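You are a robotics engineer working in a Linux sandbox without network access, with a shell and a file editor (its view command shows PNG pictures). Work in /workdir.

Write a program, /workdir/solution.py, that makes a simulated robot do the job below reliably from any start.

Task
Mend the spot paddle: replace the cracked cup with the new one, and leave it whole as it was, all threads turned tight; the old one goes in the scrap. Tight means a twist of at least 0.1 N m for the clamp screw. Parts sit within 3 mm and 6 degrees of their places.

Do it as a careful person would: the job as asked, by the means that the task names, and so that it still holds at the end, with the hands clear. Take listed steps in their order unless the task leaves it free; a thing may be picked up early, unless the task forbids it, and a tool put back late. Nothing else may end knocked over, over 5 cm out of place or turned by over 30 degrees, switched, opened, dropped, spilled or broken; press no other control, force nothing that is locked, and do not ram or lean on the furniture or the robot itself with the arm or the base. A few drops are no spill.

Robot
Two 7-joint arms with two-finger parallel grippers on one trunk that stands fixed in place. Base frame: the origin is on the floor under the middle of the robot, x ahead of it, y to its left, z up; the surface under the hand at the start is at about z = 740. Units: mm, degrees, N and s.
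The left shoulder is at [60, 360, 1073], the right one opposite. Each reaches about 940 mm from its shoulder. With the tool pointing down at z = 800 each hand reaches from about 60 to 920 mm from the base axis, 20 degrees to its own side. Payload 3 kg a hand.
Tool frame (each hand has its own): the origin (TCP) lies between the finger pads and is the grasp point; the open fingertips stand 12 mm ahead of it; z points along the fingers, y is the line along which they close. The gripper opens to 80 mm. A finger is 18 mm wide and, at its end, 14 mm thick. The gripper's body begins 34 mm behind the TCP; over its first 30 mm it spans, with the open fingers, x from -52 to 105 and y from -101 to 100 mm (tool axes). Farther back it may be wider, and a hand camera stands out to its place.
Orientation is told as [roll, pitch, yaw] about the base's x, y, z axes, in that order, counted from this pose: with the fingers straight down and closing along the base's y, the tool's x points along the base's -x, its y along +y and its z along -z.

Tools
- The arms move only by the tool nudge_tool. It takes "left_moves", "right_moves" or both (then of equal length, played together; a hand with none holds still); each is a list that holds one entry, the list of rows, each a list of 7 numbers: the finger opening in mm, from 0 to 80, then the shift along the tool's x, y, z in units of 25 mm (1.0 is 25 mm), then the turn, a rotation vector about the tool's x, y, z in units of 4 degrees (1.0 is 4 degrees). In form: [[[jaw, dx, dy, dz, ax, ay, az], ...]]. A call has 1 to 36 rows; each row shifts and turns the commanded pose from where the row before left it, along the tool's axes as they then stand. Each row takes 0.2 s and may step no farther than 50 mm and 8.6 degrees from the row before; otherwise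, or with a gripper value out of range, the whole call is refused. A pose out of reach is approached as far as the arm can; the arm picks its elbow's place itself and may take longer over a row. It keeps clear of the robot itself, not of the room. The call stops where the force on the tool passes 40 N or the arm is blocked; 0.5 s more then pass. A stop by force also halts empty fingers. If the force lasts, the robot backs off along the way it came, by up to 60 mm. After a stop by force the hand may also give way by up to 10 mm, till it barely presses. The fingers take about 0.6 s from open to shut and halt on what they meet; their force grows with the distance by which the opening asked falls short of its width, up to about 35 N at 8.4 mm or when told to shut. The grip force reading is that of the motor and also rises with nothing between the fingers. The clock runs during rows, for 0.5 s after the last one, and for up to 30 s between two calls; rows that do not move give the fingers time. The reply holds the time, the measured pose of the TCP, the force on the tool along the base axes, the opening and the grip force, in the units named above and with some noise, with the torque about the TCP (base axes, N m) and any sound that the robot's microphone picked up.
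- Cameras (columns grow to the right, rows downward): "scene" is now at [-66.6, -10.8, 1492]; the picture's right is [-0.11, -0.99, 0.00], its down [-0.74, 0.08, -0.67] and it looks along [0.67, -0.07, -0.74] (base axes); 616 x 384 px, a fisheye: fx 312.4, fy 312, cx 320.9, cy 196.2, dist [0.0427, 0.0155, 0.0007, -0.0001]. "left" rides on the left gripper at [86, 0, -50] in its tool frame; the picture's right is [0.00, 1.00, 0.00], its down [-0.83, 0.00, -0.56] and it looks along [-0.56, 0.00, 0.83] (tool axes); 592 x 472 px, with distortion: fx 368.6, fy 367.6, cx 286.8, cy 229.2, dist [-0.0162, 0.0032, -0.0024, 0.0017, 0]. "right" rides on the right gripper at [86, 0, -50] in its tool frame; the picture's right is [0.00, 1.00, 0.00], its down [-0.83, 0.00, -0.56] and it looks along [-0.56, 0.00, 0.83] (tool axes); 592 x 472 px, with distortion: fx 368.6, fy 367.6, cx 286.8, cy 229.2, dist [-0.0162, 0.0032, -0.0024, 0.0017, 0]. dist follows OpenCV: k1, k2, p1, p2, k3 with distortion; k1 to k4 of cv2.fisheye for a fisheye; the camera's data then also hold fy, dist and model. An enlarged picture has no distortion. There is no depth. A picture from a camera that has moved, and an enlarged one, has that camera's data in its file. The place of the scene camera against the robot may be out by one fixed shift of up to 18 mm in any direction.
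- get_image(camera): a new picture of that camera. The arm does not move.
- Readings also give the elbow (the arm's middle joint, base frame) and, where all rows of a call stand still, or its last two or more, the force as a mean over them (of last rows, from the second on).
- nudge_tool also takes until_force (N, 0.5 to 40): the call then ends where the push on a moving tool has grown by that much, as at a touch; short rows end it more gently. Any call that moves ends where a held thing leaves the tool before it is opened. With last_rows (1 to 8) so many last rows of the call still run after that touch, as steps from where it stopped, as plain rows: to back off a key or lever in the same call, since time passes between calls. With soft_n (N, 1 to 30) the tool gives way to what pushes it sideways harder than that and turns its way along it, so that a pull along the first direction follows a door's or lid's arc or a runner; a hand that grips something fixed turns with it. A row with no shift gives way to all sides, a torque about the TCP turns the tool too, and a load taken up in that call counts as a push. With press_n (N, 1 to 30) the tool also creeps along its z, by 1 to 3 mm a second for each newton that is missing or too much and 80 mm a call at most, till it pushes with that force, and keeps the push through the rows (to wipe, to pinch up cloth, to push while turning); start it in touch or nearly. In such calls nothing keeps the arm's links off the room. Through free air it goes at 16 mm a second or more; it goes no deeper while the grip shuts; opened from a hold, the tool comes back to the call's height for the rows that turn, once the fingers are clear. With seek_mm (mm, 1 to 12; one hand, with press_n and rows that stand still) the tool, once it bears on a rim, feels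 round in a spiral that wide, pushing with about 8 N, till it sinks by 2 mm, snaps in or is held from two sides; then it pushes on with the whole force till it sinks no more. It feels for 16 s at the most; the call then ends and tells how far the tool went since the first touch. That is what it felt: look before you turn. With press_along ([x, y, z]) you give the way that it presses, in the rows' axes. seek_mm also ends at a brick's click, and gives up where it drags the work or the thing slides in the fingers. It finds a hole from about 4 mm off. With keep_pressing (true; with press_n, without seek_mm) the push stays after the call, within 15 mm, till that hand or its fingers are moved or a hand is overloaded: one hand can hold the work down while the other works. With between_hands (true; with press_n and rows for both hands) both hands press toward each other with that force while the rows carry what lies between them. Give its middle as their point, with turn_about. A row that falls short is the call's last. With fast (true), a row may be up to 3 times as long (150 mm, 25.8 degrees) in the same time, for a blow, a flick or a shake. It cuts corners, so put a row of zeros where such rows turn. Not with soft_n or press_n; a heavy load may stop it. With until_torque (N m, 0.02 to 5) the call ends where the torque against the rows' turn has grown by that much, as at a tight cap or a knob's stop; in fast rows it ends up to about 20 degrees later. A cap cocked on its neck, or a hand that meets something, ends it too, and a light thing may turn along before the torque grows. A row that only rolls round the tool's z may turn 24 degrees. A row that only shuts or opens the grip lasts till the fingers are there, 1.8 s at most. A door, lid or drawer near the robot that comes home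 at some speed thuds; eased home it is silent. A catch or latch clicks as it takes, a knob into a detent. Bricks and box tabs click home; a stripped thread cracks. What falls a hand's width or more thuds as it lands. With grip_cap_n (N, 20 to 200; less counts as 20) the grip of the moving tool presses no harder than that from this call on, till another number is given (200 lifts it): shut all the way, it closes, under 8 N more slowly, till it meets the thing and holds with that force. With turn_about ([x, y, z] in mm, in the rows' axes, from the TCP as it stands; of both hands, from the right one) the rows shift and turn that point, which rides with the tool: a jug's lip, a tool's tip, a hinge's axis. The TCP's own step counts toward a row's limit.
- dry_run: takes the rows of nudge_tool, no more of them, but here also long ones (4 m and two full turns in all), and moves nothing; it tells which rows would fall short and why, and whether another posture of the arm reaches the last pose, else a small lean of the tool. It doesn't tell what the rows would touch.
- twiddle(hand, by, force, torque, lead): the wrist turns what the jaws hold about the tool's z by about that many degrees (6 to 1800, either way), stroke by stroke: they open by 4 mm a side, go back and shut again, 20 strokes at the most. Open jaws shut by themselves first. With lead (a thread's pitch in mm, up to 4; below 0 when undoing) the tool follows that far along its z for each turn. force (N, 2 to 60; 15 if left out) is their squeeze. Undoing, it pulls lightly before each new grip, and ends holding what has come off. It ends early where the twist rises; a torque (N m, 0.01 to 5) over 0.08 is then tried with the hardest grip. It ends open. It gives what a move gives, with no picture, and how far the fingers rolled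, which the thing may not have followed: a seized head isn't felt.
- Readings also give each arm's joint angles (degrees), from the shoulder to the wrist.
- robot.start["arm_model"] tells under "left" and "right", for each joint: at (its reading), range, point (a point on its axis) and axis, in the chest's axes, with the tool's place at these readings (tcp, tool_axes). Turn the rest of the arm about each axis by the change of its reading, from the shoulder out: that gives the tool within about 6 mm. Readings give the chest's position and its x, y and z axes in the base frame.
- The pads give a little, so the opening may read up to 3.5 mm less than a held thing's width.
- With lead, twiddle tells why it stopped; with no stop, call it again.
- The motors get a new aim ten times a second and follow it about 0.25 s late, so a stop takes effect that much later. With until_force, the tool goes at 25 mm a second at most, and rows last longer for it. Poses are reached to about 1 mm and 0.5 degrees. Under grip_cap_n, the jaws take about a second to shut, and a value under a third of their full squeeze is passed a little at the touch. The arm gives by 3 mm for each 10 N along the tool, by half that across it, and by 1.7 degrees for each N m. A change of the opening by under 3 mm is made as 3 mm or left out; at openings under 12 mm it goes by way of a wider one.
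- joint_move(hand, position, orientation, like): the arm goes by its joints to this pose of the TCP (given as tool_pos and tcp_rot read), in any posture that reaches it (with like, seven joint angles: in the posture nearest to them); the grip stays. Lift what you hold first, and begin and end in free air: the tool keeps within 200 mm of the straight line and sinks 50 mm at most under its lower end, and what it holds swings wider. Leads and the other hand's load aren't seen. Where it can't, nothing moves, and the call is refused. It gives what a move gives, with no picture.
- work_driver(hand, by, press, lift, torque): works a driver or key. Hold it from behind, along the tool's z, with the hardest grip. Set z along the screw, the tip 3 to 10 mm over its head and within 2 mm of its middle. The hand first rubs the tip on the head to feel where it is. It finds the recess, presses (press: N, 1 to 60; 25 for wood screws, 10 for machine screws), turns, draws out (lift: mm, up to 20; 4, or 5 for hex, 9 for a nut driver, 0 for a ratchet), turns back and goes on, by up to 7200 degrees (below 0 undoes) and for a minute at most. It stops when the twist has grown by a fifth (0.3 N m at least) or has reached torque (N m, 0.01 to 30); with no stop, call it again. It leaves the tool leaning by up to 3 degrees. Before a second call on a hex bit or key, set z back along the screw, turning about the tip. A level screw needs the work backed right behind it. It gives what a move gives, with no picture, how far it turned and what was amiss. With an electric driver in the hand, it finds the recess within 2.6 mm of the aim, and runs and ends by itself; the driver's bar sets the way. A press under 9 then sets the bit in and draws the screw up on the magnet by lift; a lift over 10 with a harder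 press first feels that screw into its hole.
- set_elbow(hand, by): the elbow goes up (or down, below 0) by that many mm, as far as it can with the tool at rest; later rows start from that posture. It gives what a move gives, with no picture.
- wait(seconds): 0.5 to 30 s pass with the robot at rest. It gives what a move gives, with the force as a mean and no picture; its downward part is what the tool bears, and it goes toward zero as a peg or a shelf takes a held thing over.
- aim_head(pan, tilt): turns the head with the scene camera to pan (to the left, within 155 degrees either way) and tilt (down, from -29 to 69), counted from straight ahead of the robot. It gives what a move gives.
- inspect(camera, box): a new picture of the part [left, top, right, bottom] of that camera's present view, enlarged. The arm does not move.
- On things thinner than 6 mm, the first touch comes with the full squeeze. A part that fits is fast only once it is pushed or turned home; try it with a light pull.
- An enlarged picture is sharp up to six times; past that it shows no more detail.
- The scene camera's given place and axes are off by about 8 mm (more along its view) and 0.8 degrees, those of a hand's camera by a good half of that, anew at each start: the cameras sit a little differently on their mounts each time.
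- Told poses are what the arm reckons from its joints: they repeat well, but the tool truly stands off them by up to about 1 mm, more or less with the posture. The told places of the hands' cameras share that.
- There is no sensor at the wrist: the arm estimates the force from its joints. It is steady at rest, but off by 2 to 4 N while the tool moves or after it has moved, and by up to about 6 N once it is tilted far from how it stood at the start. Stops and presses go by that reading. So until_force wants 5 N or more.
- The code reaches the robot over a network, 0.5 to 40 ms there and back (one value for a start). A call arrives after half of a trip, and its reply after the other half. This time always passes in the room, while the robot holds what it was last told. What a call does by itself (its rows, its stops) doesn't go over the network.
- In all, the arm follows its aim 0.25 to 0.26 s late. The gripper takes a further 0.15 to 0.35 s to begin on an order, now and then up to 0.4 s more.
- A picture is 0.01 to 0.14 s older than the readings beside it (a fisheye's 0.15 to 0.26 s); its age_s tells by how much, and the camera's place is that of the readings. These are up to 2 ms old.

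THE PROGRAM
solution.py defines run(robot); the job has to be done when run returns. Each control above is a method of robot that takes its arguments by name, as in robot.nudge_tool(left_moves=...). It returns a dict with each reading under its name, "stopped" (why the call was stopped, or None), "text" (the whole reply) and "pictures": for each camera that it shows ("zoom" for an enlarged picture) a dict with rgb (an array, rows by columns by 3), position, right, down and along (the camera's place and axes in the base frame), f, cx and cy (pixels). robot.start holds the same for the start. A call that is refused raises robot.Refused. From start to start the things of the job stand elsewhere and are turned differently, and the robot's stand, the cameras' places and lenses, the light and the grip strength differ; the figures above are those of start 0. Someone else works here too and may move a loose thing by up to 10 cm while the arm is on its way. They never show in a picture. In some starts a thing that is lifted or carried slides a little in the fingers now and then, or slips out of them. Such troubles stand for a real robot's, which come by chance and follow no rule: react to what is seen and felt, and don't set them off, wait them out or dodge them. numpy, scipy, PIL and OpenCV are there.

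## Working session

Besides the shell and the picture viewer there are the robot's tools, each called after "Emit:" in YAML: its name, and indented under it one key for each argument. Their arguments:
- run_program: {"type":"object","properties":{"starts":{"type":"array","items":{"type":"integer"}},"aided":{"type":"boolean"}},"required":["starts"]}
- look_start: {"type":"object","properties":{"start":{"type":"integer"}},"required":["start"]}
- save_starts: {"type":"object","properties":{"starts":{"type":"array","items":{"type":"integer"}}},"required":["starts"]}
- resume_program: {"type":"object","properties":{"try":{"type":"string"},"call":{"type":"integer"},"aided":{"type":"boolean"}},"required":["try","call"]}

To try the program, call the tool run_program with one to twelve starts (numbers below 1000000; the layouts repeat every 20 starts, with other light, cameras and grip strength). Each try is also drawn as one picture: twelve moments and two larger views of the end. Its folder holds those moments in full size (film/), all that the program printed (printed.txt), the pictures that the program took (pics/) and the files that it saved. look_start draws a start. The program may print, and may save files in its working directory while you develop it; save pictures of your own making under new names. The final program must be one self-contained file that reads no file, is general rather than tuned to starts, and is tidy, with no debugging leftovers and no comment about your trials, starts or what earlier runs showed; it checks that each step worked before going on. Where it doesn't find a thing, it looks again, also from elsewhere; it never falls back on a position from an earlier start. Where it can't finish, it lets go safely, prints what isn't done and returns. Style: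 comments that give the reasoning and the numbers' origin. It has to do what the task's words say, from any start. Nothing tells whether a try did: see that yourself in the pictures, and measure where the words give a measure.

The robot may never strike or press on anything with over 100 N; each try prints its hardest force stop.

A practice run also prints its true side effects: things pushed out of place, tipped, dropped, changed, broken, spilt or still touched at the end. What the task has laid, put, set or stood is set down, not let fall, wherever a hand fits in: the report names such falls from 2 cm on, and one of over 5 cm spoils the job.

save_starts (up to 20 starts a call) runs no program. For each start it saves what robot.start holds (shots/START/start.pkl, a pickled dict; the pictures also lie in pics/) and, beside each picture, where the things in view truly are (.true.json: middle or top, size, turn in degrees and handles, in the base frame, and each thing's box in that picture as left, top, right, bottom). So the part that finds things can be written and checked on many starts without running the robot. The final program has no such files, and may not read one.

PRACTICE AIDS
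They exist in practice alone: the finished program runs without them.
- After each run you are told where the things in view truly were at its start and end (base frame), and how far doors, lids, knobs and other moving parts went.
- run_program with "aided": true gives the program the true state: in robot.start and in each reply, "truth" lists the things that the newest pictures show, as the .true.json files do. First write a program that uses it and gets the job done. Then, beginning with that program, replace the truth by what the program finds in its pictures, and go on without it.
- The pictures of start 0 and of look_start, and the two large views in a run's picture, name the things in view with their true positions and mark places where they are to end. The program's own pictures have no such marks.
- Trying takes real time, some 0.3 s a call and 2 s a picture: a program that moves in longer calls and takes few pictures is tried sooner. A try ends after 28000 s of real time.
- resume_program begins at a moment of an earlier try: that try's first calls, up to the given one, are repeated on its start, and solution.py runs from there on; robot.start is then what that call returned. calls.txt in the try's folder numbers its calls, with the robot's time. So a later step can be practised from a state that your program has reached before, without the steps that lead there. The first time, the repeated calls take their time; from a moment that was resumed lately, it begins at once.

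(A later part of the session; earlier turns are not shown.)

```bash
cd /workdir && awk '/> pick right screwdriver/{c++} c>=1' runs/038_start203/log.txt | cut -c1-175 | head -150 | awk 'NR<=32 || NR%1==0' | sed 's/  */ /g' | head -140
```

```text
> pick right screwdriver [ 0. 0. 0. 0. 180. 0.]
 43 76.0 r [303.9, -258.1, 780.4] [0.0, -0.2, -0.2] F[-0.4, 0.5, 1.9] T0.11 [] gap 49.9 j7 -36.9 
 44 78.5 r [303.7, -257.6, 766.6] [-0.1, -0.1, -0.7] F[-1.2, -0.8, 2.1] T0.22 [] gap 49.9 j7 -38.4 
 45 79.4 r [303.6, -257.6, 764.5] [-0.1, -0.2, -0.7] F[-0.8, -0.7, 1.6] T0.22 [] gap 49.9 j7 -38.6 
 46 81.0 r [303.6, -257.6, 764.5] [-0.1, -0.1, -0.7] F[-0.8, -0.8, 1.6] T0.21 [] gap 32.3 j7 -38.6 
 47 81.9 r [303.5, -258.1, 773.1] [-0.1, 0.0, -0.7] F[-1.5, 1.0, -3.4] T0.02 [] gap 32.3 j7 -37.4 
 48 82.8 r [303.4, -257.5, 782.2] [0.0, 0.0, -0.8] F[-0.3, 1.0, -2.1] T0.07 [] gap 32.3 j7 -35.9 
 49 83.8 r [303.2, -257.8, 791.2] [-0.1, 0.0, -0.7] F[1.1, 0.1, -1.9] T0.19 [] gap 32.3 j7 -34.4 
 50 84.7 r [303.2, -258.0, 800.1] [0.0, 0.0, -0.7] F[-0.3, -0.5, -1.9] T0.07 [] gap 32.3 j7 -32.9 
> stand_up
 51 92.0 r [547.0, -158.3, 876.3] [0.0, 30.2, 179.7] F[-1.2, 0.1, 0.9] T-0.01 [] gap 32.3 j7 -157.3 
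 52 95.1 r [545.8, -158.2, 838.6] [0.0, 29.6, -179.8] F[-2.1, 0.6, 1.5] T0.06 [] gap 32.3 j7 -153.9 
 53 96.8 r [532.4, -159.0, 840.8] [-0.1, 30.1, -179.9] F[4.4, 1.5, 0.4] T0.05 [] gap 31.7 j7 -153.5 
 54 98.1 r [522.4, -157.9, 856.9] [-0.4, 27.6, 179.1] F[4.0, 3.6, -0.8] T-0.22 [] gap 31.7 j7 -154.3 
 55 99.7 r [509.6, -158.0, 872.8] [-0.4, 24.5, 179.4] F[3.6, 2.2, -0.3] T-0.16 [] gap 32.0 j7 -155.1 
 56 101.0 r [495.6, -158.4, 884.5] [0.2, 21.2, 179.9] F[0.7, -0.1, -0.3] T0.04 [] gap 31.7 j7 -154.3 
 57 102.3 r [481.2, -158.4, 897.5] [0.1, 18.0, 180.0] F[0.8, 0.5, -1.5] T0.06 [] gap 31.7 j7 -151.5 
 58 103.6 r [465.2, -158.4, 909.1] [0.4, 15.0, -179.7] F[1.4, -0.7, -0.6] T-0.07 [] gap 31.7 j7 -154.0 
 59 104.9 r [448.9, -158.6, 917.9] [-0.1, 12.0, -179.9] F[0.9, 0.6, -1.3] T0.05 [] gap 31.4 j7 -160.9 
 60 106.2 r [430.9, -158.5, 925.1] [0.1, 9.0, -180.0] F[1.3, -0.9, 0.7] T0.12 [] gap 31.4 j7 -164.3 
 61 107.5 r [412.6, -157.9, 930.4] [0.2, 6.4, 179.7] F[2.1, 0.1, 0.6] T-0.02 [] gap 31.4 j7 -165.9 
 62 108.8 r [393.6, -158.3, 934.3] [0.1, 3.3, 179.9] F[2.1, 0.1, -1.6] T0.19 [] gap 31.4 j7 -168.4 
 63 110.1 r [375.0, -157.8, 935.8] [0.1, 0.1, 179.9] F[2.6, -0.7, 0.5] T0.17 [] gap 31.4 j7 -168.8 
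 64 110.8 r [380.8, -158.3, 934.9] [0.0, 0.1, 180.0] F[-2.1, -0.4, 1.8] T0.09 [] gap 31.4 j7 -168.7 
> drive left screw 1
> gauge 181.20511232782485
 65 113.9 r [403.9, -0.7, 1011.1] [-0.1, 0.0, -178.8] F[-3.0, 0.4, 0.6] T0.23 [] gap 31.4 j7 -147.1 
HELD v11 screwdriver 0.8 [ 5.6 0.1 3.8 -0.1 -2.3 0. ] ERR [ 5.7 -0.5 2.7] yaw 7.2 tilt 92/90 tip [ 1.9 -0.2 176.8] grasp [-5.3 -0.1 -4.1]
FIT v12 carrier True 0.96 0.94 at [404. -0.1 747.9 -0.1 0.1 0. ] moved [-1. 0. -0.3 -0.1 0.1 0.1] ERR [-0.9 -0.1 -0.5] yaw 0.0 tilt 0/0
 68 115.7 r [408.4, 0.5, 995.3] [0.3, -2.0, -178.7] F[-1.1, 0.1, 1.1] T0.17 [-90.0, -90.0] gap 31.4 j7 -142.8 
 69 118.5 r [410.0, 0.7, 984.9] [0.2, -2.2, -178.8] F[-1.2, 0.3, 2.9] T0.11 [-90.0, -90.0] gap 31.4 j7 -139.3 row 11 (right hand): F changed by as much as was asked; the comm
 70 119.9 r [410.0, 0.6, 984.9] [0.3, -2.0, -178.8] F[-1.1, 0.4, 0.5] T0.04 [-90.0, -90.0] gap 31.4 j7 -139.4 row 5 (right hand): F changed by as much as was asked; the comma
 71 121.2 r [408.5, -0.6, 997.7] [-0.3, -2.5, -178.7] F[-0.3, -0.4, 0.0] T0.0 [-90.0, -90.0] gap 31.4 j7 -144.3 
 72 122.9 r [408.8, 35.7, 995.5] [0.0, -2.3, -178.8] F[-0.2, 0.9, -0.2] T0.22 [-90.0, -90.0] gap 31.4 j7 -126.0 
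HELD v13 screwdriver 0.88 [-0. 0. 0. 0. -0. -0.] ERR [ 5.7 -0.3 2.9] yaw -78.8 tilt 90/88 tip [ 2.1 -0.2 179.1] grasp [-5.2 -0.1 -1.8]
FIT v14 carrier True 0.93 0.90 at [404.1 0. 747.8 -0. 0.1 0.1] moved [ 0. 0.2 -0. 0. -0. 0.1] ERR [-0.9 -0. -0.6] yaw 0.1 tilt 0/0
 75 124.2 r [408.8, 35.5, 992.2] [0.0, -2.3, -178.8] F[-0.4, 1.1, 0.2] T0.27 [-90.0, -90.0] gap 31.4 j7 -125.5 
 76 126.7 r [410.1, 36.1, 988.8] [0.2, -2.5, -178.8] F[-1.1, 0.1, 14.8] T0.17 [-90.0, -90.0] gap 31.4 j7 -124.6 
 77 127.8 r [410.6, 35.7, 988.6] [0.3, -2.3, 166.6] F[-1.2, -0.4, 17.1] T0.35 [-99.0, -90.0] gap 31.4 j7 -111.9 
 78 128.9 r [410.8, 36.1, 988.6] [0.3, -2.3, 169.1] F[-2.1, -1.7, 16.4] T0.17 [-99.0, -90.0] gap 31.4 j7 -114.1 
 79 130.0 r [410.6, 34.4, 988.6] [0.2, -2.4, 154.8] F[-1.2, -1.6, 16.0] T0.45 [-111.0, -90.0] gap 31.4 j7 -102.1 
 80 131.1 r [410.8, 34.6, 988.6] [0.2, -2.4, 156.9] F[-1.5, -1.0, 15.8] T0.09 [-111.0, -90.0] gap 31.4 j7 -103.9 
 81 133.0 r [409.4, 33.5, 1002.8] [0.2, -2.4, 157.0] F[-0.6, 1.0, -2.4] T0.05 [-111.0, -90.0] gap 31.4 j7 -107.2 
> drive right screw 1
> gauge 181.3004694850639
 82 134.7 r [409.7, 0.3, 1010.3] [0.1, -2.2, -178.6] F[-0.8, 1.8, -0.1] T0.17 [-111.0, -90.0] gap 31.4 j7 -142.9 
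HELD v15 screwdriver 0.79 [ 0.1 0.1 -0. 0.3 0.1 -0. ] ERR [ 5.6 -0.1 2.7] yaw -89.6 tilt 90/88 tip [ 1.8 0.7 179.1] grasp [-5.3 -0.2 -1.7]
FIT v16 carrier True 0.97 0.93 at [403.9 0.2 747.9 -0. 0.1 0.1] moved [-0.2 0.2 0. 0. 0. -0.1] ERR [-1.1 0.2 -0.5] yaw 0.1 tilt 0/0
 85 136.3 r [409.5, 0.6, 996.9] [-0.3, -2.1, -178.6] F[-1.1, -0.3, 1.2] T0.05 [-111.0, -90.0] gap 31.4 j7 -141.6 
 86 139.0 r [409.5, 0.9, 987.5] [-0.1, -2.3, -178.6] F[-1.0, 0.3, 3.5] T0.01 [-111.0, -90.0] gap 31.4 j7 -139.2 row 11 (right hand): F changed by as much as was asked; the co
 87 140.4 r [409.5, 1.0, 987.5] [0.0, -2.4, -178.6] F[-1.5, 1.1, 2.1] T0.12 [-111.0, -90.0] gap 31.4 j7 -139.0 row 5 (right hand): F changed by as much as was asked; the comm
 88 141.7 r [408.4, -0.5, 999.7] [-0.5, -1.8, -178.6] F[0.6, 0.7, -1.4] T0.09 [-111.0, -90.0] gap 31.4 j7 -142.6 
 89 143.4 r [408.9, -36.0, 998.7] [-0.6, -2.3, -179.0] F[-0.7, 1.4, -0.4] T0.06 [-111.0, -90.0] gap 31.4 j7 -150.4 
HELD v17 screwdriver 0.92 [ 0.1 -0. -0. 0. 0.4 0. ] ERR [ 4.9 -0.5 0.6] yaw -73.0 tilt 90/88 tip [ 0.4 0.8 181.7] grasp [-5.3 -0.2 0.8]
FIT v18 carrier True 0.94 0.97 at [403.7 0.1 747.9 0. 0.1 0.1] moved [-0.2 -0.1 0. 0. 0.1 0. ] ERR [-1.2 0.1 -0.5] yaw 0.1 tilt 0/0
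 92 144.7 r [409.1, -35.9, 994.3] [-0.6, -1.8, -179.0] F[-0.9, 0.7, 0.3] T0.07 [-111.0, -90.0] gap 31.4 j7 -150.0 
 93 147.0 r [409.3, -35.8, 988.8] [-0.3, -1.9, -178.8] F[-2.9, -0.6, 9.9] T0.19 [-111.0, -90.0] gap 31.4 j7 -149.2 
 94 148.1 r [409.3, -36.7, 988.8] [-0.2, -1.7, 166.6] F[-1.0, 0.7, 9.1] T0.3 [-111.0, -99.0] gap 31.4 j7 -136.5 
 95 149.2 r [410.1, -37.2, 988.7] [-0.4, -1.9, 169.2] F[0.1, 0.6, 8.6] T0.18 [-111.0, -99.0] gap 31.4 j7 -139.0 
 96 150.3 r [409.0, -38.7, 988.9] [-0.5, -1.7, 155.0] F[0.0, -0.1, 8.9] T0.28 [-111.0, -110.0] gap 31.4 j7 -126.5 
 97 151.4 r [408.9, -37.6, 988.9] [-0.3, -1.6, 157.1] F[-0.5, -0.5, 9.4] T0.08 [-111.0, -111.0] gap 31.4 j7 -127.9 
 98 152.5 r [408.7, -39.5, 988.7] [-0.4, -1.8, 143.1] F[-1.6, 2.8, 8.6] T0.53 [-111.0, -122.0] gap 31.4 j7 -116.6 
 99 153.6 r [408.9, -38.9, 988.5] [-0.3, -1.8, 145.1] F[-0.8, 1.7, 7.5] T0.05 [-111.0, -122.0] gap 31.4 j7 -117.9 
 100 155.5 r [407.5, -39.5, 1005.9] [-0.4, -1.7, 145.1] F[-1.1, -0.5, -1.0] T0.15 [-111.0, -122.0] gap 31.4 j7 -119.2 
> bring right screwdriver board [-131.6 -257.2 16.2 0. 0. -0.6]
> put right board [-131.6 -257.2 16.2 0. 0. -0.6]
> lay_down
 101 158.6 r [334.7, -193.1, 1001.9] [0.2, -0.9, 42.7] F[-0.4, 1.5, -0.2] T0.26 [-111.0, -122.0] gap 1.0 j7 -48.2 row 14 (right hand): the held thing left the tool; the comma
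 102 160.1 r [334.7, -193.0, 1001.9] [0.2, -0.9, 42.7] F[-0.7, 1.6, -0.4] T0.14 [-111.0, -122.0] gap 0.0 j7 -48.2 
!! Trying again: the screwdriver slipped out of the fingers.
 103 161.4 r [334.7, -192.9, 1001.9] [0.2, -0.9, 42.7] F[-0.7, 1.5, -0.4] T0.14 [-111.0, -122.0] gap 49.6 j7 -48.2 
 104 162.7 r [334.1, -193.6, 1031.5] [0.2, -0.9, 42.7] F[1.3, 0.3, -0.2] T0.04 [-111.0, -122.0] gap 49.6 j7 -47.3 
> find right screwdriver
 105 165.0 r [279.6, -183.4, 931.8] [-0.1, -0.1, -8.2] F[0.8, 1.8, 1.2] T0.21 [-111.0, -122.0] gap 49.6 j7 2.2 
 107 168.1 r [326.1, -246.5, 931.7] [0.3, 0.0, 76.6] F[0.5, 1.0, 1.0] T0.18 [-122.0] gap 49.6 j7 -88.9 
 109 171.3 r [392.9, -206.1, 932.3] [-0.1, -0.2, 161.5] F[-2.6, -1.2, 1.0] T0.01 [-111.0, -122.0] gap 49.6 j7 -159.3 
SEEK v19 screwdriver (array([ 439.2, -62. , 772.1, -6.5, 7.1, -133.9]), [0.79, 0.85], 'ERR [-2.3 4.5 -0.5] yaw 86.7 tilt 8/79') 1.2
 111 175.2 r [392.7, -117.9, 865.4] [0.0, 0.1, 166.7] F[0.7, -0.4, 1.1] T0.11 [-122.0] gap 49.6 j7 -123.1 
 113 178.3 r [385.9, -126.4, 865.0] [-0.1, 0.0, 81.5] F[-0.9, -0.2, 0.7] T0.07 [-122.0] gap 49.6 j7 -46.6 
 115 181.5 r [377.1, -120.2, 865.0] [0.1, -0.1, -3.6] F[-0.4, 0.4, 1.1] T0.09 [-111.0, -122.0] gap 49.6 j7 36.5 
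FIT v20 screwdriver True 0.79 0.88 at [ 439.2 -62.8 771.7 -6.7 6.9 -134. ] moved [ 227.2 22.9 163.4 120.3 3.6 -124.7] ERR [-2.4 3.8 -0.6] yaw 86.5 tilt 8/79
 117 189.0 r [412.8, -90.0, 818.3] [0.0, -2.5, -134.1] F[0.3, 0.3, -0.4] T0.33 [-122.0] gap 49.6 j7 -143.5 
FIT v21 screwdriver True 0.57 0.86 at [ 439.3 -63.2 771.5 -3.3 -1.4 -134.4] moved [ 0.1 0.3 -0.1 -0. -0.1 -0.3] ERR [-2.6 3.8 -0.6] yaw 86.6 tilt 3/79
> pick right screwdriver [ 40. 0. 0. 0. 180. 0.]
 119 190.5 r [412.4, -90.9, 790.1] [0.2, -2.8, -134.6] F[0.4, 0.0, 1.3] T0.17 [-122.0] gap 49.6 j7 -140.9 
 120 193.0 r [411.7, -91.2, 775.5] [0.2, -2.8, -134.6] F[0.0, -0.3, 0.9] T0.3 [-122.0] gap 49.6 j7 -139.7 
 121 193.7 r [411.7, -91.2, 775.6] [0.2, -2.8, -134.6] F[-0.1, -0.3, 0.9] T0.3 [-122.0] gap 49.6 j7 -139.7 
 122 197.8 r [411.4, -91.7, 771.1] [0.0, -2.7, -134.5] F[0.1, -0.6, 4.3] T0.25 [-122.0] gap 49.6 j7 -139.5 
 123 198.7 r [411.3, -92.0, 772.0] [0.2, -2.8, -134.6] F[0.8, -0.4, 1.2] T0.17 [-122.0] gap 49.6 j7 -139.4 
 124 200.3 r [411.3, -92.0, 772.1] [0.2, -2.8, -134.6] F[0.9, -0.4, 1.7] T0.16 [-122.0] gap 28.2 j7 -139.4 
!! Trying again: the fingers missed the screwdriver.
 125 201.4 r [411.3, -92.0, 772.1] [0.2, -2.8, -134.6] F[0.8, -0.2, 1.4] T0.16 [-122.0] gap 49.9 j7 -139.4 
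 126 202.7 r [412.0, -90.7, 802.0] [0.2, -2.8, -134.6] F[-0.8, -0.5, -0.2] T0.12 [-122.0] gap 49.9 j7 -141.7 
 127 204.3 r [412.8, -89.8, 818.4] [0.2, -2.8, -134.6] F[-0.6, -0.3, 0.8] T-0.01 [-122.0] gap 49.9 j7 -143.2 
FIT v22 screwdriver True 0.62 0.86 at [ 439.7 -63.7 771.4 -3.4 -1.4 -134.7] moved [ 0.2 0.6 -0.1 -0. -0.1 -0.3] ERR [-2.5 3.5 -0.6] yaw 86.3 tilt 3/79
> pick right screwdriver [ 40. 0. 0. 0. 180. 0.]
 129 205.8 r [411.6, -91.6, 789.3] [0.2, -2.8, -134.6] F[-0.2, -0.4, 2.5] T0.11 [-122.0] gap 49.9 j7 -140.8 
 130 208.3 r [411.4, -91.7, 775.5] [0.2, -2.8, -134.6] F[-0.5, 1.1, 3.1] T0.01 [-122.0] gap 49.9 j7 -139.7 
 131 209.0 r [411.5, -91.8, 775.6] [0.2, -2.8, -134.6] F[-0.6, 1.0, 3.1] T0.01 [-122.0] gap 49.9 j7 -139.7 
 132 213.1 r [411.5, -92.6, 770.5] [0.0, -2.7, -134.5] F[-0.4, 0.8, 4.7] T0.16 [-122.0] gap 49.9 j7 -139.5 
 133 214.2 r [411.2, -92.5, 772.7] [0.2, -2.8, -134.6] F[-0.4, 1.5, 0.5] T0.08 [-122.0] gap 49.9 j7 -139.5 
 134 215.3 r [411.3, -92.5, 772.7] [0.2, -2.8, -134.6] F[-0.4, 1.6, 0.6] T0.06 [-122.0] gap 28.2 j7 -139.5 
!! Trying again: the fingers missed the screwdriver.
 135 216.4 r [411.3, -92.5, 772.7] [0.2, -2.8, -134.6] F[-0.3, 1.4, 0.5] T0.07 [-122.0] gap 49.9 j7 -139.5 
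 136 217.8 r [411.9, -91.8, 802.4] [0.2, -2.9, -134.6] F[-0.5, 1.3, -0.8] T0.16 [-122.0] gap 49.9 j7 -141.8 
 137 219.1 r [412.7, -90.5, 818.6] [0.2, -2.8, -134.6] F[-0.3, 0.5, -0.5] T0.05 [-122.0] gap 49.9 j7 -143.2 
FIT v23 screwdriver True 0.60 0.89 at [ 440. -64. 771.3 -3.4 -1.4 -134.8] moved [-0.1 0.4 -0.1 -0. -0.1 -0.1] ERR [-2.3 3.4 -0.7] yaw 86.2 tilt 3/79
> pick right screwdriver [ 40. 0. 0. 0. 180. 0.]
 139 220.6 r [412.7, -91.8, 789.5] [0.2, -2.9, -135.1] F[-0.3, 0.1, 2.7] T0.1 [-122.0] gap 49.9 j7 -140.6 
 140 223.1 r [412.0, -91.7, 775.1] [0.2, -2.9, -135.1] F[0.2, 0.6, 1.9] T0.0 [-122.0] gap 49.9 j7 -139.4 
 141 223.8 r [412.1, -91.8, 775.2] [0.2, -2.9, -135.1] F[0.2, 0.7, 1.8] T0.0 [-122.0] gap 49.9 j7 -139.4 
 142 227.9 r [412.1, -92.5, 770.9] [-0.2, -2.6, -134.9] F[-0.8, -1.1, 5.7] T0.15 [-122.0] gap 49.9 j7 -139.4 
 143 228.8 r [412.0, -92.6, 771.2] [0.0, -2.8, -135.0] F[-0.4, -0.9, 1.5] T0.11 [-122.0] gap 49.9 j7 -139.2 
 144 230.5 r [411.9, -92.4, 771.3] [0.0, -2.8, -135.0] F[-0.1, 0.5, 0.5] T0.08 [-122.0] gap 28.2 j7 -139.3 
!! Trying again: the fingers missed the screwdriver.
 145 231.6 r [411.9, -92.4, 771.3] [0.0, -2.8, -135.0] F[-0.1, 0.5, 0.5] T0.08 [-122.0] gap 49.9 j7 -139.3 
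 146 232.9 r [412.3, -91.3, 801.3] [0.0, -2.7, -135.0] F[-0.1, 0.4, -0.5] T-0.07 [-122.0] gap 49.9 j7 -141.8 
 147 234.5 r [413.5, -90.8, 817.5] [0.0, -2.8, -135.0] F[-1.2, 1.2, -0.5] T0.16 [-122.0] gap 49.9 j7 -143.0 
FIT v24 screwdriver True 0.59 0.86 at [ 440. -64.5 771.3 -3.3 -1.4 -134.6] moved [ 0.4 0.3 -0. 0. 0.1 0.2] ERR [-2.2 2.7 -0.8] yaw 86.3 tilt 3/79
> pick right screwdriver [ 40. 0. 0. 0. 180. 0.]
 149 235.9 r [412.4, -92.1, 789.2] [0.0, -2.8, -135.0] F[-0.2, 0.1, 1.3] T0.23 [-122.0] gap 49.9 j7 -140.8 
 150 238.4 r [412.4, -92.6, 774.7] [0.0, -2.8, -135.0] F[-1.0, 0.3, 1.2] T0.14 [-122.0] gap 49.9 j7 -139.6 
 151 239.2 r [412.4, -92.7, 774.8] [0.0, -2.8, -135.0] F[-1.1, 0.3, 1.1] T0.13 [-122.0] gap 49.9 j7 -139.6 
 152 243.1 r [412.1, -93.0, 770.7] [-0.2, -2.6, -134.9] F[-1.3, 0.7, 3.1] T0.27 [-122.0] gap 49.9 j7 -139.5 
 153 244.2 r [412.0, -93.2, 773.1] [0.0, -2.8, -135.0] F[-1.1, 1.4, -1.1] T0.19 [-122.0] gap 49.9 j7 -139.5 
 154 245.8 r [412.0, -93.2, 773.1] [0.0, -2.8, -134.7] F[-0.5, 1.4, -1.2] T0.14 [-122.0] gap 28.2 j7 -139.8 
!! Trying again: the fingers missed the screwdriver.
 155 246.9 r [411.9, -93.2, 773.1] [0.0, -2.8, -134.7] F[-0.7, 1.5, -1.3] T0.14 [-122.0] gap 50.2 j7 -139.8 
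 156 248.2 r [412.8, -92.4, 802.6] [0.0, -2.8, -134.7] F[-0.2, 1.3, -0.7] T-0.08 [-122.0] gap 50.2 j7 -142.3 
 157 249.5 r [413.2, -91.2, 817.8] [0.0, -2.8, -134.7] F[0.0, 0.4, -0.5] T0.08 [-122.0] gap 50.2 j7 -143.6 
FIT v25 screwdriver True 0.61 0.89 at [ 440.8 -65.1 771.2 -3.4 -1.4 -135.2] moved [-0.1 1. -0.1 -0. -0. -0.6] ERR [-2. 3.7 -0.8] yaw 86.7 tilt 3/79
> pick right screwdriver [ 40. 0. 0. 0. 180. 0.]
 159 251.0 r [412.8, -92.7, 789.0] [0.0, -2.9, -135.2] F[-0.3, -0.2, 1.5] T0.15 [-122.0] gap 50.2 j7 -140.7 
 160 253.5 r [412.5, -92.9, 776.0] [0.0, -2.9, -135.2] F[-0.7, 0.1, 1.7] T0.2 [-122.0] gap 50.2 j7 -139.7 
 161 254.2 r [412.8, -92.8, 774.9] [0.0, -2.8, -135.2] F[-0.5, -0.1, 2.0] T0.19 [-122.0] gap 50.2 j7 -139.6 
 162 258.1 r [412.3, -93.8, 770.7] [-0.2, -2.7, -135.2] F[-0.8, -1.1, 3.9] T0.26 [-122.0] gap 50.2 j7 -139.4 
 163 259.3 r [412.3, -93.7, 773.2] [0.0, -2.8, -135.2] F[-0.2, -0.8, 0.0] T0.22 [-122.0] gap 50.2 j7 -139.4 
 164 260.4 r [412.3, -93.7, 773.3] [0.0, -2.9, -135.2] F[-0.3, -0.8, 0.0] T0.23 [-122.0] gap 28.2 j7 -139.5 
!! Trying again: the fingers missed the screwdriver.
 165 261.5 r [412.2, -93.7, 773.3] [0.0, -2.8, -135.2] F[-0.3, -0.8, -0.1] T0.22 [-122.0] gap 50.2 j7 -139.5 
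```

```bash
cd /workdir && awk '/> pick right screwdriver/{c++} c>=1' runs/038_start200/log.txt | cut -c1-185 | sed 's/  */ /g' | head -190
```

```text
> pick right screwdriver [ 0. 0. 0. 0. 180. 0.]
 43 76.6 r [349.5, -207.6, 780.4] [0.0, -0.2, -0.5] F[-0.8, 0.4, 0.3] T-0.01 [] gap 50.0 j7 -15.9 
 44 79.1 r [349.2, -208.0, 766.7] [0.0, -0.2, -0.5] F[-0.4, 0.5, 0.2] T0.15 [] gap 50.0 j7 -26.8 
 45 80.0 r [349.1, -207.8, 764.4] [0.0, -0.2, -0.5] F[-0.8, 0.6, -0.1] T0.23 [] gap 50.0 j7 -27.7 
 46 81.9 r [349.0, -208.0, 764.5] [0.0, -0.2, -0.6] F[-1.6, 0.2, 0.3] T0.17 [] gap 25.2 j7 -27.6 
!! Trying again: the fingers missed the screwdriver.
 47 83.0 r [349.0, -208.0, 764.5] [0.0, -0.2, -0.6] F[-0.7, 0.8, 0.0] T0.21 [] gap 50.4 j7 -27.6 
 48 84.3 r [348.4, -207.4, 794.2] [-0.1, -0.2, -0.5] F[0.4, 0.1, -0.8] T-0.01 [] gap 50.4 j7 -13.7 
> bring right screwdriver board [-136.9 -257.8 16.1 0. 0. -0.8]
 49 85.7 r [349.8, -207.8, 808.7] [0.0, -0.2, -0.6] F[-0.6, 1.0, -1.4] T-0.01 [] gap 50.4 j7 -4.3 
FIT v11 screwdriver True 0.71 0.73 at [ 351.5 -205.2 764. 0. 0.1 -1.8] moved [ 1.9 2.6 0.3 0. 0.1 -1.2] ERR [-5.9 -0.7 0.9] yaw 89.2 tilt 0/0
 51 87.0 r [351.4, -205.9, 808.7] [-0.1, -0.2, -1.6] F[-1.3, 0.5, -0.9] T0.04 [] gap 50.4 j7 -3.5 
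FIT v12 screwdriver True 0.75 0.69 at [ 351.1 -205.5 764. 0. 0.1 -1.7] moved [-0.4 -0.3 -0. 0. 0. 0.1] ERR [-6.3 -0.9 0.9] yaw 89.3 tilt 0/0
> pick right screwdriver [ 0. 0. 0. 0. 180. 0.]
 53 88.5 r [351.4, -205.5, 780.3] [0.0, -0.2, -1.6] F[-0.6, 0.2, 0.1] T0.1 [] gap 50.4 j7 -18.5 
 54 91.0 r [351.1, -205.3, 766.1] [-0.1, -0.2, -1.6] F[-1.3, -0.2, 1.2] T0.08 [] gap 50.4 j7 -24.7 
 55 91.9 r [351.2, -205.3, 764.7] [0.0, -0.2, -1.6] F[-1.3, -0.2, 1.7] T0.06 [] gap 50.4 j7 -25.4 
 56 93.6 r [351.1, -205.3, 764.7] [0.1, 0.2, -1.6] F[-0.9, 0.6, 1.5] T0.01 [] gap 32.4 j7 -25.2 
 57 94.5 r [350.7, -205.4, 772.8] [0.1, 0.2, -1.5] F[-0.8, -0.4, -2.0] T-0.33 [] gap 32.4 j7 -21.7 
 58 95.4 r [351.0, -205.3, 782.0] [0.1, 0.2, -1.6] F[-0.6, 0.4, -2.7] T-0.13 [] gap 32.4 j7 -17.8 
 59 96.3 r [350.7, -206.0, 791.1] [0.1, 0.2, -1.6] F[-0.9, 1.1, -2.5] T-0.13 [] gap 32.4 j7 -13.6 
 60 97.2 r [350.8, -205.9, 800.4] [0.1, 0.2, -1.6] F[-0.3, 1.5, -2.4] T-0.27 [] gap 32.4 j7 -8.7 
> stand_up
 61 104.7 r [598.0, -106.4, 875.8] [-0.1, 29.4, -179.8] F[-1.0, -1.4, -0.7] T0.0 [] gap 32.0 j7 -132.3 
 62 108.3 r [598.4, -106.7, 838.1] [-0.2, 29.6, -179.7] F[-0.6, -1.0, -0.6] T0.33 [] gap 24.8 j7 -130.9 
!! Trying again: the screwdriver slipped out of the fingers.
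 63 109.5 r [598.4, -106.6, 838.2] [-0.2, 29.6, -179.7] F[-0.6, -0.9, -0.1] T0.32 [] gap 49.6 j7 -130.9 
 64 110.8 r [583.5, -106.2, 864.5] [-0.2, 29.6, -179.7] F[-0.4, -0.9, -1.3] T-0.06 [] gap 49.6 j7 -130.5 
> bring right screwdriver board [-136.9 -257.8 16.1 0. 0. -0.8]
> find right screwdriver
 65 113.1 r [589.3, -129.8, 935.7] [-0.1, -0.1, 158.2] F[-1.5, 0.9, -1.0] T-0.17 [] gap 49.6 j7 -145.9 
 67 116.2 r [513.2, -167.5, 935.5] [0.0, 0.0, 73.3] F[-1.1, 1.3, -0.3] T-0.04 [-90.0] gap 49.6 j7 -55.2 
 69 119.4 r [469.1, -94.3, 935.8] [-0.1, -0.1, -11.6] F[-0.9, -0.7, -0.7] T0.1 [] gap 49.6 j7 41.6 
SEEK v13 screwdriver (array([ 606.9, -106.5, 763.5, -11.7, 7.2, -177.8]), [0.67, 0.6], 'ERR [ 2. -0.2 -4.3] yaw 89.4 tilt 9/9') 1.1
 71 122.8 r [517.1, -106.8, 867.5] [0.0, 0.0, -11.9] F[-0.6, -0.5, -1.0] T0.0 [-90.0] gap 49.6 j7 20.2 
 73 125.9 r [525.3, -120.8, 867.9] [-0.1, 0.2, 73.1] F[-0.9, 0.5, -1.4] T-0.14 [] gap 49.6 j7 -61.2 
 75 129.1 r [540.4, -113.5, 867.5] [0.0, -0.1, 158.1] F[-0.9, 0.0, -0.9] T0.01 [-90.0] gap 49.6 j7 -146.5 
FIT v14 screwdriver True 0.65 0.60 at [ 606.7 -107. 765.6 -8.9 7.1 -178.6] moved [ 29. 0.6 -66.3 -4.5 -35.6 -0.5] ERR [ 1.5 0.2 -4.7] yaw 88.8 tilt 7/9
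 77 135.2 r [611.1, -107.0, 810.6] [-0.2, 5.8, 1.3] F[0.6, 0.1, -0.7] T0.03 [-90.0] gap 49.6 j7 -8.6 
FIT v15 screwdriver True 0.62 0.92 at [ 606.8 -107.9 765.7 -8.8 -0.1 -179. ] moved [-0.1 0.9 0.1 -0. 0.1 -0.5] ERR [ 1.6 0.1 -4.6] yaw 88.8 tilt 6/9
> pick right screwdriver [ 0. 0. 0. 180. -0. 0.]
 79 136.7 r [608.4, -107.7, 781.3] [-0.3, 5.8, 0.8] F[-0.6, -0.2, 0.9] T-0.01 [] gap 49.6 j7 -9.3 
 80 139.2 r [606.7, -107.8, 768.2] [-0.3, 5.8, 0.8] F[-0.2, 0.1, 0.1] T0.04 [] gap 49.6 j7 -9.8 
 81 140.1 r [606.7, -107.7, 765.9] [-0.3, 5.8, 0.8] F[-0.6, 0.3, 0.3] T0.08 [] gap 49.6 j7 -9.9 
 82 141.7 r [606.6, -107.9, 766.0] [-0.2, 5.6, 0.8] F[-1.3, 0.6, -1.0] T0.0 [] gap 32.4 j7 -10.0 
 83 142.6 r [606.8, -107.8, 774.7] [-0.2, 5.5, 0.8] F[-0.6, 0.6, -1.7] T-0.07 [] gap 32.4 j7 -9.8 
 84 143.5 r [606.7, -108.0, 784.0] [-0.1, 5.5, 0.8] F[-0.1, -0.2, -2.2] T-0.05 [] gap 32.4 j7 -9.6 
 85 144.4 r [606.8, -107.7, 793.2] [-0.2, 5.5, 0.8] F[-0.4, 0.7, -2.6] T-0.03 [] gap 32.4 j7 -9.3 
 86 145.4 r [606.8, -107.7, 801.9] [-0.1, 5.5, 0.8] F[-1.4, -0.2, -1.4] T-0.06 [] gap 32.4 j7 -8.5 
> put right board [-136.9 -257.8 16.1 0. 0. -0.8]
> lay_down
 87 151.6 r [350.0, -208.0, 964.5] [0.0, -0.1, 179.4] F[-0.3, -0.1, -1.0] T-0.19 [] gap 32.4 j7 -115.7 
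HELD v16 screwdriver 0.63 [ 0.5 -0. 1.1 -0. -0.1 0.5] ERR [-3. -0.2 -2.8] yaw 89.9 tilt 0/3 tip [180.4 -1.5 -0.8] grasp [-0.6 0. -0.9]
 89 157.5 r [350.9, -208.3, 784.4] [0.1, -5.0, 179.1] F[-0.1, 0.5, -1.8] T-0.16 [] gap 32.4 j7 -105.7 
 90 160.1 r [351.2, -208.1, 766.0] [0.0, -4.7, 179.1] F[-1.7, -0.4, 4.4] T0.16 [] gap 32.4 j7 -101.5 
 91 160.8 r [351.1, -208.0, 765.6] [0.0, -4.5, 179.1] F[-1.3, 0.0, 2.9] T0.13 [] gap 32.4 j7 -101.1 
 92 161.6 r [350.9, -208.1, 765.1] [0.0, -4.1, 179.0] F[0.0, -0.1, 0.7] T0.1 [] gap 32.4 j7 -100.1 
 93 162.3 r [350.7, -208.1, 764.9] [0.1, -3.5, 179.0] F[-0.1, -0.7, -0.8] T0.14 [] gap 32.4 j7 -99.1 
 94 163.0 r [350.6, -208.1, 764.6] [-0.2, -3.2, 179.0] F[0.3, -0.4, -0.8] T0.07 [] gap 32.4 j7 -98.5 
 95 163.7 r [351.3, -207.8, 764.6] [0.0, -2.6, 179.0] F[-0.3, -0.1, -1.0] T0.11 [] gap 32.4 j7 -97.4 
 96 164.4 r [351.1, -207.9, 764.3] [0.1, -2.0, 179.0] F[-0.9, 0.4, -0.6] T0.01 [] gap 32.4 j7 -96.2 
 97 165.1 r [351.1, -208.0, 764.9] [-0.1, -1.7, 179.0] F[-0.4, 0.4, -1.7] T-0.09 [] gap 32.4 j7 -95.7 
 98 165.8 r [350.9, -207.9, 764.7] [0.0, -1.1, 179.0] F[-0.4, 0.5, -1.6] T-0.13 [] gap 32.4 j7 -94.4 
 99 166.5 r [350.8, -208.0, 764.4] [-0.2, -0.8, 179.0] F[-1.2, 0.6, -1.0] T-0.13 [] gap 32.4 j7 -93.7 
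 100 167.2 r [350.6, -207.9, 765.2] [-0.1, -0.2, 179.0] F[-0.7, 0.7, -0.9] T-0.21 [] gap 32.4 j7 -92.7 
 101 168.0 r [350.9, -207.8, 763.3] [-0.1, -0.2, 179.0] F[-0.4, 0.6, -1.4] T-0.03 [] gap 32.4 j7 -92.2 
 102 169.1 r [350.9, -207.9, 763.3] [-0.1, -0.2, 179.0] F[-0.2, 0.8, 0.0] T-0.04 [] gap 50.4 j7 -92.3 
 103 170.4 r [351.4, -208.2, 793.4] [-0.1, -0.2, 179.0] F[-0.6, 0.1, -1.8] T-0.17 [] gap 50.4 j7 -100.6 
 104 177.5 r [349.2, -207.7, 808.8] [0.3, 0.0, -0.7] F[-0.6, -0.5, -0.3] T0.08 [] gap 50.4 j7 83.2 
FIT v17 screwdriver True 0.72 0.71 at [ 349.1 -207.4 764. -0. 0. -0.8] moved [-0.5 0.4 -0. -0. 0. -0.2] ERR [-4.4 -0.4 1. ] yaw 89.2 tilt 0/0
 106 178.8 r [349.1, -207.7, 808.8] [0.3, 0.0, -0.7] F[-0.7, -0.4, -0.2] T0.08 [] gap 50.4 j7 83.2 
FIT v18 screwdriver True 0.70 0.71 at [ 348.7 -207.4 764. -0. 0. -0.7] moved [-0.4 -0. 0.1 -0. 0. 0. ] ERR [-4.8 -0.4 1. ] yaw 89.3 tilt 0/0
> pick right screwdriver [ 0. 0. 0. 0. 180. 0.]
 108 180.3 r [348.1, -207.6, 779.9] [0.4, 0.0, -0.7] F[-0.3, 1.0, -0.6] T0.01 [] gap 50.4 j7 86.1 
 109 182.8 r [348.4, -207.6, 766.2] [0.3, 0.0, -0.7] F[-0.9, 0.9, 0.5] T0.1 [] gap 50.4 j7 87.3 
 110 183.7 r [348.6, -207.3, 764.0] [0.3, 0.0, -0.7] F[-0.4, 0.6, 0.3] T0.17 [] gap 50.4 j7 87.4 
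 111 185.4 r [348.6, -207.2, 764.0] [0.1, 0.5, -0.8] F[0.1, 0.5, 0.3] T0.04 [] gap 32.4 j7 87.2 
 112 186.5 r [347.9, -207.3, 773.7] [-0.1, 0.0, -0.8] F[-1.0, 0.2, -2.9] T-0.2 [] gap 32.4 j7 87.0 
 113 187.4 r [348.3, -207.4, 781.7] [-0.1, 0.0, -0.8] F[-0.3, -0.9, -2.7] T-0.18 [] gap 32.4 j7 86.2 
 114 188.3 r [347.9, -207.3, 790.7] [-0.1, 0.0, -0.8] F[-0.5, -0.1, -2.5] T0.0 [] gap 32.4 j7 85.4 
 115 189.2 r [348.6, -207.1, 799.7] [-0.1, 0.0, -0.8] F[-1.1, 0.6, -1.7] T-0.16 [] gap 32.4 j7 84.5 
> stand_up
 116 198.8 r [598.3, -107.7, 874.8] [-0.1, 30.1, 179.9] F[-0.9, -0.2, -1.4] T0.02 [] gap 32.4 j7 -85.8 
 117 202.0 r [597.6, -107.3, 838.9] [0.0, 29.8, -180.0] F[-0.6, -1.0, 0.2] T0.11 [] gap 32.4 j7 -79.2 
 118 203.7 r [586.0, -107.1, 842.6] [-0.1, 30.3, 179.7] F[6.9, -0.7, 0.3] T-0.16 [] gap 32.4 j7 -76.2 
 119 205.0 r [574.3, -106.5, 858.9] [-0.4, 27.0, 179.6] F[3.9, 0.7, -0.3] T-0.42 [] gap 32.0 j7 -86.1 
 120 206.3 r [561.6, -106.5, 873.3] [-0.1, 24.0, -179.9] F[2.0, -0.1, -2.0] T-0.13 [] gap 32.0 j7 -95.9 
 121 207.7 r [547.5, -107.7, 886.7] [0.1, 21.0, 180.0] F[-0.5, -1.1, -2.6] T-0.03 [] gap 32.0 j7 -104.7 
 122 209.0 r [533.1, -107.5, 898.7] [0.4, 17.8, -179.9] F[0.2, 0.2, -2.2] T-0.14 [] gap 32.0 j7 -113.3 
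 123 210.3 r [517.8, -107.3, 909.6] [0.0, 14.6, 180.0] F[1.7, -0.1, -2.4] T-0.1 [] gap 32.0 j7 -121.9 
 124 211.8 r [500.1, -107.4, 919.2] [0.2, 11.6, -179.7] F[0.1, -1.0, -2.4] T-0.06 [] gap 31.6 j7 -130.1 
 125 213.9 r [482.9, -107.1, 926.5] [0.1, 8.5, -179.8] F[-0.7, -0.3, -1.1] T-0.1 [] gap 31.6 j7 -138.0 
 126 215.2 r [464.5, -107.6, 932.2] [0.0, 5.8, -179.7] F[1.3, -0.2, -1.9] T-0.06 [] gap 31.6 j7 -145.0 
 127 216.6 r [446.1, -107.1, 936.1] [0.0, 2.6, -180.0] F[0.8, 0.4, -2.5] T-0.01 [] gap 31.6 j7 -149.6 
 128 218.7 r [427.2, -107.1, 937.9] [-0.2, -0.5, -179.9] F[0.4, 0.5, -2.3] T0.08 [] gap 31.6 j7 -153.3 
 129 219.4 r [432.5, -107.6, 937.4] [0.2, -0.2, -179.9] F[-1.1, -0.1, -2.1] T-0.03 [] gap 31.6 j7 -152.1 
> drive left screw 1
> gauge 181.05446908412824
 130 222.5 r [456.2, 51.1, 1011.7] [0.1, -0.1, -179.0] F[-1.3, -0.2, -1.6] T-0.17 [] gap 31.6 j7 -124.5 
HELD v19 screwdriver 0.62 [ 0.1 -0.1 0.3 2.5 -0.1 0. ] ERR [10.1 -0.5 0.5] yaw -28.0 tilt 90/92 tip [ 0.1 7.9 180.6] grasp [-0.1 0.1 -0.3]
FIT v20 carrier True 0.96 0.91 at [455.1 50.2 747.9 -0. -0. 0.1] moved [-0.5 -0.3 0.2 -0. 0.1 -0. ] ERR [ 0.1 0.1 -0.6] yaw 0.1 tilt 0/0
 133 224.1 r [456.0, 49.9, 999.0] [-2.4, -0.3, -179.1] F[-0.6, 0.1, -0.9] T0.14 [-90.0, -90.0] gap 31.6 j7 -125.6 
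 134 227.4 r [455.9, 50.3, 986.3] [-2.3, -0.3, -179.1] F[-0.6, -0.4, 0.4] T0.09 [-90.0, -90.0] gap 31.6 j7 -124.5 row 14 (right hand): F changed by as much as was asked; the commanded 
 135 229.0 r [455.5, 50.4, 986.3] [-2.3, -0.3, -179.1] F[-1.0, -0.2, 0.7] T0.06 [-90.0, -90.0] gap 31.6 j7 -124.5 row 5 (right hand): F changed by as much as was asked; the commanded p
 136 230.3 r [455.0, 49.4, 997.7] [-2.6, 0.2, -178.6] F[-0.4, -0.7, -2.6] T-0.08 [-90.0, -90.0] gap 31.6 j7 -126.2 
 137 232.0 r [455.3, 86.4, 997.6] [-2.6, 0.2, -178.6] F[-0.6, -0.2, -0.9] T0.17 [-90.0, -90.0] gap 31.6 j7 -120.3 
HELD v21 screwdriver 0.95 [-0. 0.1 -0. 0.1 -0.3 0. ] ERR [11. -0.5 0.6] yaw 76.4 tilt 91/91 tip [ 1. 8.1 180.2] grasp [-0.1 -0. -0.6]
FIT v22 carrier True 0.95 0.91 at [455.2 50. 748. -0. -0.1 0.1] moved [ 0.1 -0.2 0.1 -0. -0.1 -0. ] ERR [ 0.2 -0. -0.5] yaw 0.1 tilt 0/0
 140 233.2 r [454.8, 85.9, 993.8] [-2.8, -0.5, -179.1] F[-1.3, 0.0, -0.4] T0.21 [-90.0, -90.0] gap 31.6 j7 -120.0 
 141 235.7 r [454.9, 85.7, 987.2] [-2.7, -0.6, -179.1] F[-1.7, -0.5, 5.0] T0.04 [-90.0, -90.0] gap 31.6 j7 -119.6 
 142 236.8 r [455.4, 86.7, 987.4] [-2.4, -0.4, 166.4] F[-0.5, -0.9, 3.6] T0.26 [-103.0, -90.0] gap 31.6 j7 -105.7 
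 143 237.9 r [455.3, 86.9, 987.4] [-2.4, -0.4, 168.8] F[-0.5, -2.0, 3.0] T-0.03 [-103.0, -90.0] gap 31.6 j7 -107.9 
 144 239.1 r [455.6, 86.9, 987.5] [-2.2, -0.3, 154.4] F[-0.4, -0.9, 3.2] T0.19 [-114.0, -90.0] gap 31.6 j7 -94.1 
 145 240.2 r [455.2, 86.7, 987.5] [-2.4, -0.2, 157.1] F[-1.9, -0.8, 5.7] T-0.08 [-115.0, -90.0] gap 31.6 j7 -96.8 
 146 241.3 r [455.3, 85.9, 987.2] [-2.5, -0.2, 142.8] F[-1.4, -2.3, 5.6] T0.47 [-126.0, -90.0] gap 31.6 j7 -83.0 
 147 242.4 r [455.1, 86.7, 987.4] [-2.3, -0.1, 145.1] F[-1.6, -1.6, 4.4] T0.2 [-126.0, -90.0] gap 31.6 j7 -85.0 
 148 243.5 r [455.8, 86.1, 987.1] [-2.3, -0.1, 131.3] F[-0.6, -1.3, 5.5] T0.4 [-137.0, -90.0] gap 31.6 j7 -71.6 
 149 244.6 r [455.3, 86.4, 987.1] [-2.4, -0.2, 133.0] F[-2.1, -0.1, 5.8] T-0.05 [-137.0, -90.0] gap 31.6 j7 -73.3 
 150 247.3 r [455.0, 86.1, 1006.1] [-2.6, -0.2, 133.0] F[-0.6, 0.2, -2.2] T-0.11 [-137.0, -90.0] gap 31.6 j7 -74.6 
> drive right screw 1
> gauge 181.04986834608502
 151 249.6 r [455.1, 49.8, 1011.8] [-2.3, -0.5, -179.3] F[-1.4, 1.5, -2.8] T0.23 [-137.0, -90.0] gap 31.6 j7 -128.2 
HELD v23 screwdriver 0.8 [ 7.3 0.2 3.3 -0.1 -1. 0. ] ERR [ 4.9 -1.3 4.1] yaw 66.7 tilt 91/90 tip [ -3.1 7.4 177. ] grasp [-7.4 -0.3 -3.8]
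FIT v24 carrier True 0.95 0.93 at [454.5 49.7 747.9 -0.1 0.1 -0.2] moved [-0.7 -0.3 -0.1 -0. 0.1 -0.3] ERR [-0.5 -0.2 -0.5] yaw -0.2 tilt 0/0
 154 251.3 r [461.7, 50.0, 995.4] [-2.4, -1.3, -178.9] F[-1.3, -0.2, -1.2] T0.04 [-137.0, -90.0] gap 31.6 j7 -127.5 
 155 254.2 r [461.2, 49.6, 986.4] [-2.3, -1.4, -178.9] F[-1.0, 0.8, -0.1] T0.09 [-137.0, -90.0] gap 31.6 j7 -126.9 row 12 (right hand): F changed by as much as was asked; the commanded
 156 255.8 r [462.3, 50.0, 986.2] [-2.2, -1.6, -178.9] F[-1.1, 0.9, 0.4] T0.04 [-137.0, -90.0] gap 31.6 j7 -126.9 row 5 (right hand): F changed by as much as was asked; the commanded p
 157 257.4 r [461.8, 49.6, 986.2] [-2.3, -1.4, -178.9] F[-1.4, 0.7, -0.8] T0.03 [-137.0, -90.0] gap 31.6 j7 -126.9 row 5 (right hand): F changed by as much as was asked; the commanded 
 158 259.2 r [461.6, 49.3, 997.9] [-2.6, -1.2, -178.9] F[0.2, -0.4, -2.8] T-0.23 [-137.0, -90.0] gap 31.6 j7 -128.1 
 159 261.0 r [461.8, 13.8, 996.7] [-2.6, -1.2, -178.9] F[-0.4, 0.8, -0.3] T0.01 [-137.0, -90.0] gap 31.6 j7 -134.7 
HELD v25 screwdriver 0.92 [-0.1 0.1 -0. 0. -0.6 -0. ] ERR [ 6.6 -0.9 -0.3] yaw -40.0 tilt 91/89 tip [ -1. 7.5 180.3] grasp [-7.3 -0.2 -0.4]
FIT v26 carrier True 0.92 0.97 at [454.9 49.8 747.9 -0. 0. -0. ] moved [ 0.4 0.2 0. 0. -0. 0.1] ERR [-0.1 -0.1 -0.5] yaw -0.0 tilt 0/0
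 162 262.2 r [461.8, 13.8, 992.6] [-2.6, -2.1, -178.9] F[-0.5, 1.0, -0.2] T0.11 [-137.0, -90.0] gap 31.6 j7 -134.6 
 163 264.5 r [462.3, 14.3, 987.0] [-2.4, -2.2, -178.9] F[-1.7, -0.5, 8.4] T0.07 [-137.0, -90.0] gap 31.6 j7 -133.8 
 164 265.6 r [462.7, 12.3, 987.0] [-2.4, -1.9, 166.7] F[-0.8, -0.3, 6.4] T0.19 [-137.0, -102.0] gap 31.6 j7 -120.3 
 165 266.7 r [463.2, 12.8, 987.0] [-2.4, -2.1, 169.1] F[-0.1, -1.0, 7.9] T0.12 [-137.0, -102.0] gap 31.6 j7 -122.5 
 166 267.8 r [462.4, 11.0, 986.8] [-2.3, -1.9, 154.9] F[0.6, 0.7, 6.0] T0.17 [-137.0, -113.0] gap 31.6 j7 -109.1 
 167 268.9 r [463.0, 10.7, 986.9] [-2.5, -2.2, 157.0] F[0.4, -0.1, 7.5] T-0.02 [-137.0, -113.0] gap 31.6 j7 -111.5 
 168 270.1 r [462.5, 9.4, 986.8] [-2.2, -2.2, 143.2] F[-0.7, -1.2, 6.1] T0.57 [-137.0, -125.0] gap 31.6 j7 -98.0 
 169 271.2 r [462.3, 9.5, 986.8] [-2.3, -2.1, 144.8] F[-2.1, -1.1, 6.7] T-0.03 [-137.0, -125.0] gap 31.2 j7 -99.6 
 170 273.1 r [461.1, 9.7, 1004.2] [-2.8, -2.0, 144.9] F[-0.5, 0.1, -3.9] T-0.29 [-137.0, -125.0] gap 31.6 j7 -101.5 
> bring right screwdriver board [-136.9 -257.8 16.1 0. 0. -0.8]
> put right board [-136.9 -257.8 16.1 0. 0. -0.8]
> lay_down
 171 278.4 r [350.6, -208.1, 963.6] [0.0, 0.1, -0.3] F[-0.2, -0.6, -1.7] T0.01 [-137.0, -125.0] gap 31.6 j7 -1.6 
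HELD v27 screwdriver 0.89 [ 3.8 0.3 2.4 0.1 -1.1 -0.2] ERR [-4.6 0.8 2.9] yaw -9.6 tilt 93/91 tip [ -1.4 7.6 177.9] grasp [-11.1 -0.6 -2.6]
 173 281.8 r [446.3, -208.5, 926.7] [-2.6, -27.9, -0.1] F[-1.2, -0.9, -0.6] T-0.01 [-125.0] gap 31.2 j7 -1.8 
 174 284.5 r [445.5, -207.8, 906.7] [-2.6, -28.1, -0.1] F[-2.0, -0.8, 2.6] T0.19 [-125.0] gap 31.6 j7 0.6 
 175 285.8 r [429.0, -207.5, 898.0] [-2.2, -25.8, -0.3] F[-3.3, -0.1, 6.4] T-0.12 [-125.0] gap 31.2 j7 0.6 
 176 287.1 r [414.2, -208.0, 887.8] [-2.0, -23.2, -0.3] F[-6.3, 0.0, 9.1] T-0.05 [-125.0] gap 31.2 j7 0.6 
 177 288.6 r [401.2, -207.3, 872.9] [-1.8, -20.2, -0.7] F[-3.7, 0.0, 3.5] T0.06 [-125.0] gap 31.6 j7 2.1 
 178 289.9 r [388.7, -208.3, 858.6] [-1.4, -17.4, -0.6] F[-2.9, -1.0, 2.1] T0.02 [-125.0] gap 31.6 j7 3.1 
 179 291.2 r [378.4, -207.6, 843.3] [-1.0, -14.5, -0.9] F[-2.3, -0.7, 1.5] T0.06 [-125.0] gap 31.6 j7 5.7 
 180 292.6 r [369.8, -207.3, 827.4] [-1.0, -11.8, -0.8] F[-1.7, -0.1, 1.5] T0.09 [-125.0] gap 31.2 j7 8.8 
 181 293.9 r [362.9, -207.4, 810.6] [-0.5, -9.0, -1.0] F[-1.3, 0.9, 1.6] T0.33 [-125.0] gap 31.2 j7 4.2 
 182 295.3 r [358.0, -207.9, 791.6] [-0.3, -5.7, -1.1] F[0.0, 0.0, -0.2] T0.13 [-125.0] gap 31.2 j7 -4.7 
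 183 296.6 r [354.6, -207.2, 774.5] [-0.2, -3.3, -1.0] F[-1.3, -0.3, 0.4] T0.1 [-125.0] gap 31.2 j7 -16.2 
 184 298.2 r [352.1, -207.5, 761.3] [0.0, -1.1, -1.3] F[-0.1, 1.0, 0.2] T0.17 [-125.0] gap 31.6 j7 -23.8 row 4 (right hand): F passed its limit at 40 N (the readings are from 
 185 298.9 r [352.1, -207.5, 761.3] [0.1, -1.2, -1.3] F[-0.5, 0.5, 4.9] T0.16 [-125.0] gap 31.6 j7 -24.2 
 186 300.4 r [352.1, -207.5, 761.3] [0.0, -1.1, -1.3] F[0.4, 0.8, 0.1] T0.16 [-125.0] gap 49.6 j7 -24.0 
 187 301.7 r [352.3, -207.7, 789.5] [0.0, -1.1, -1.2] F[-1.2, -0.4, -1.2] T-0.11 [-125.0] gap 49.6 j7 -11.5 
 188 303.3 r [349.4, -207.6, 808.7] [-0.1, 0.0, -0.8] F[-0.5, 1.0, -0.8] T-0.06 [-125.0] gap 49.6 j7 2.9 
FIT v28 screwdriver True 0.71 0.73 at [ 350.7 -203.4 764.2 0. 0.1 -3.2] moved [ 1.1 4.4 0.2 0. 0.1 -2.6] ERR [-6.9 -0.8 1.1] yaw 88.8 tilt 0/0
 190 304.2 r [349.6, -207.8, 808.7] [-0.1, 0.0, -0.8] F[-0.5, 0.9, -0.9] T-0.08 [] gap 49.6 j7 2.9 
 191 305.6 r [349.5, -207.9, 839.2] [0.0, 0.0, -0.9] F[0.7, -0.9, -0.5] T-0.06 [] gap 49.6 j7 5.5 
 192 309.1 r [419.4, -560.2, 1049.6] [0.0, -0.1, -0.2] F[-0.8, 1.3, -1.0] T-0.09 [] gap 49.6 j7 -37.1 
```

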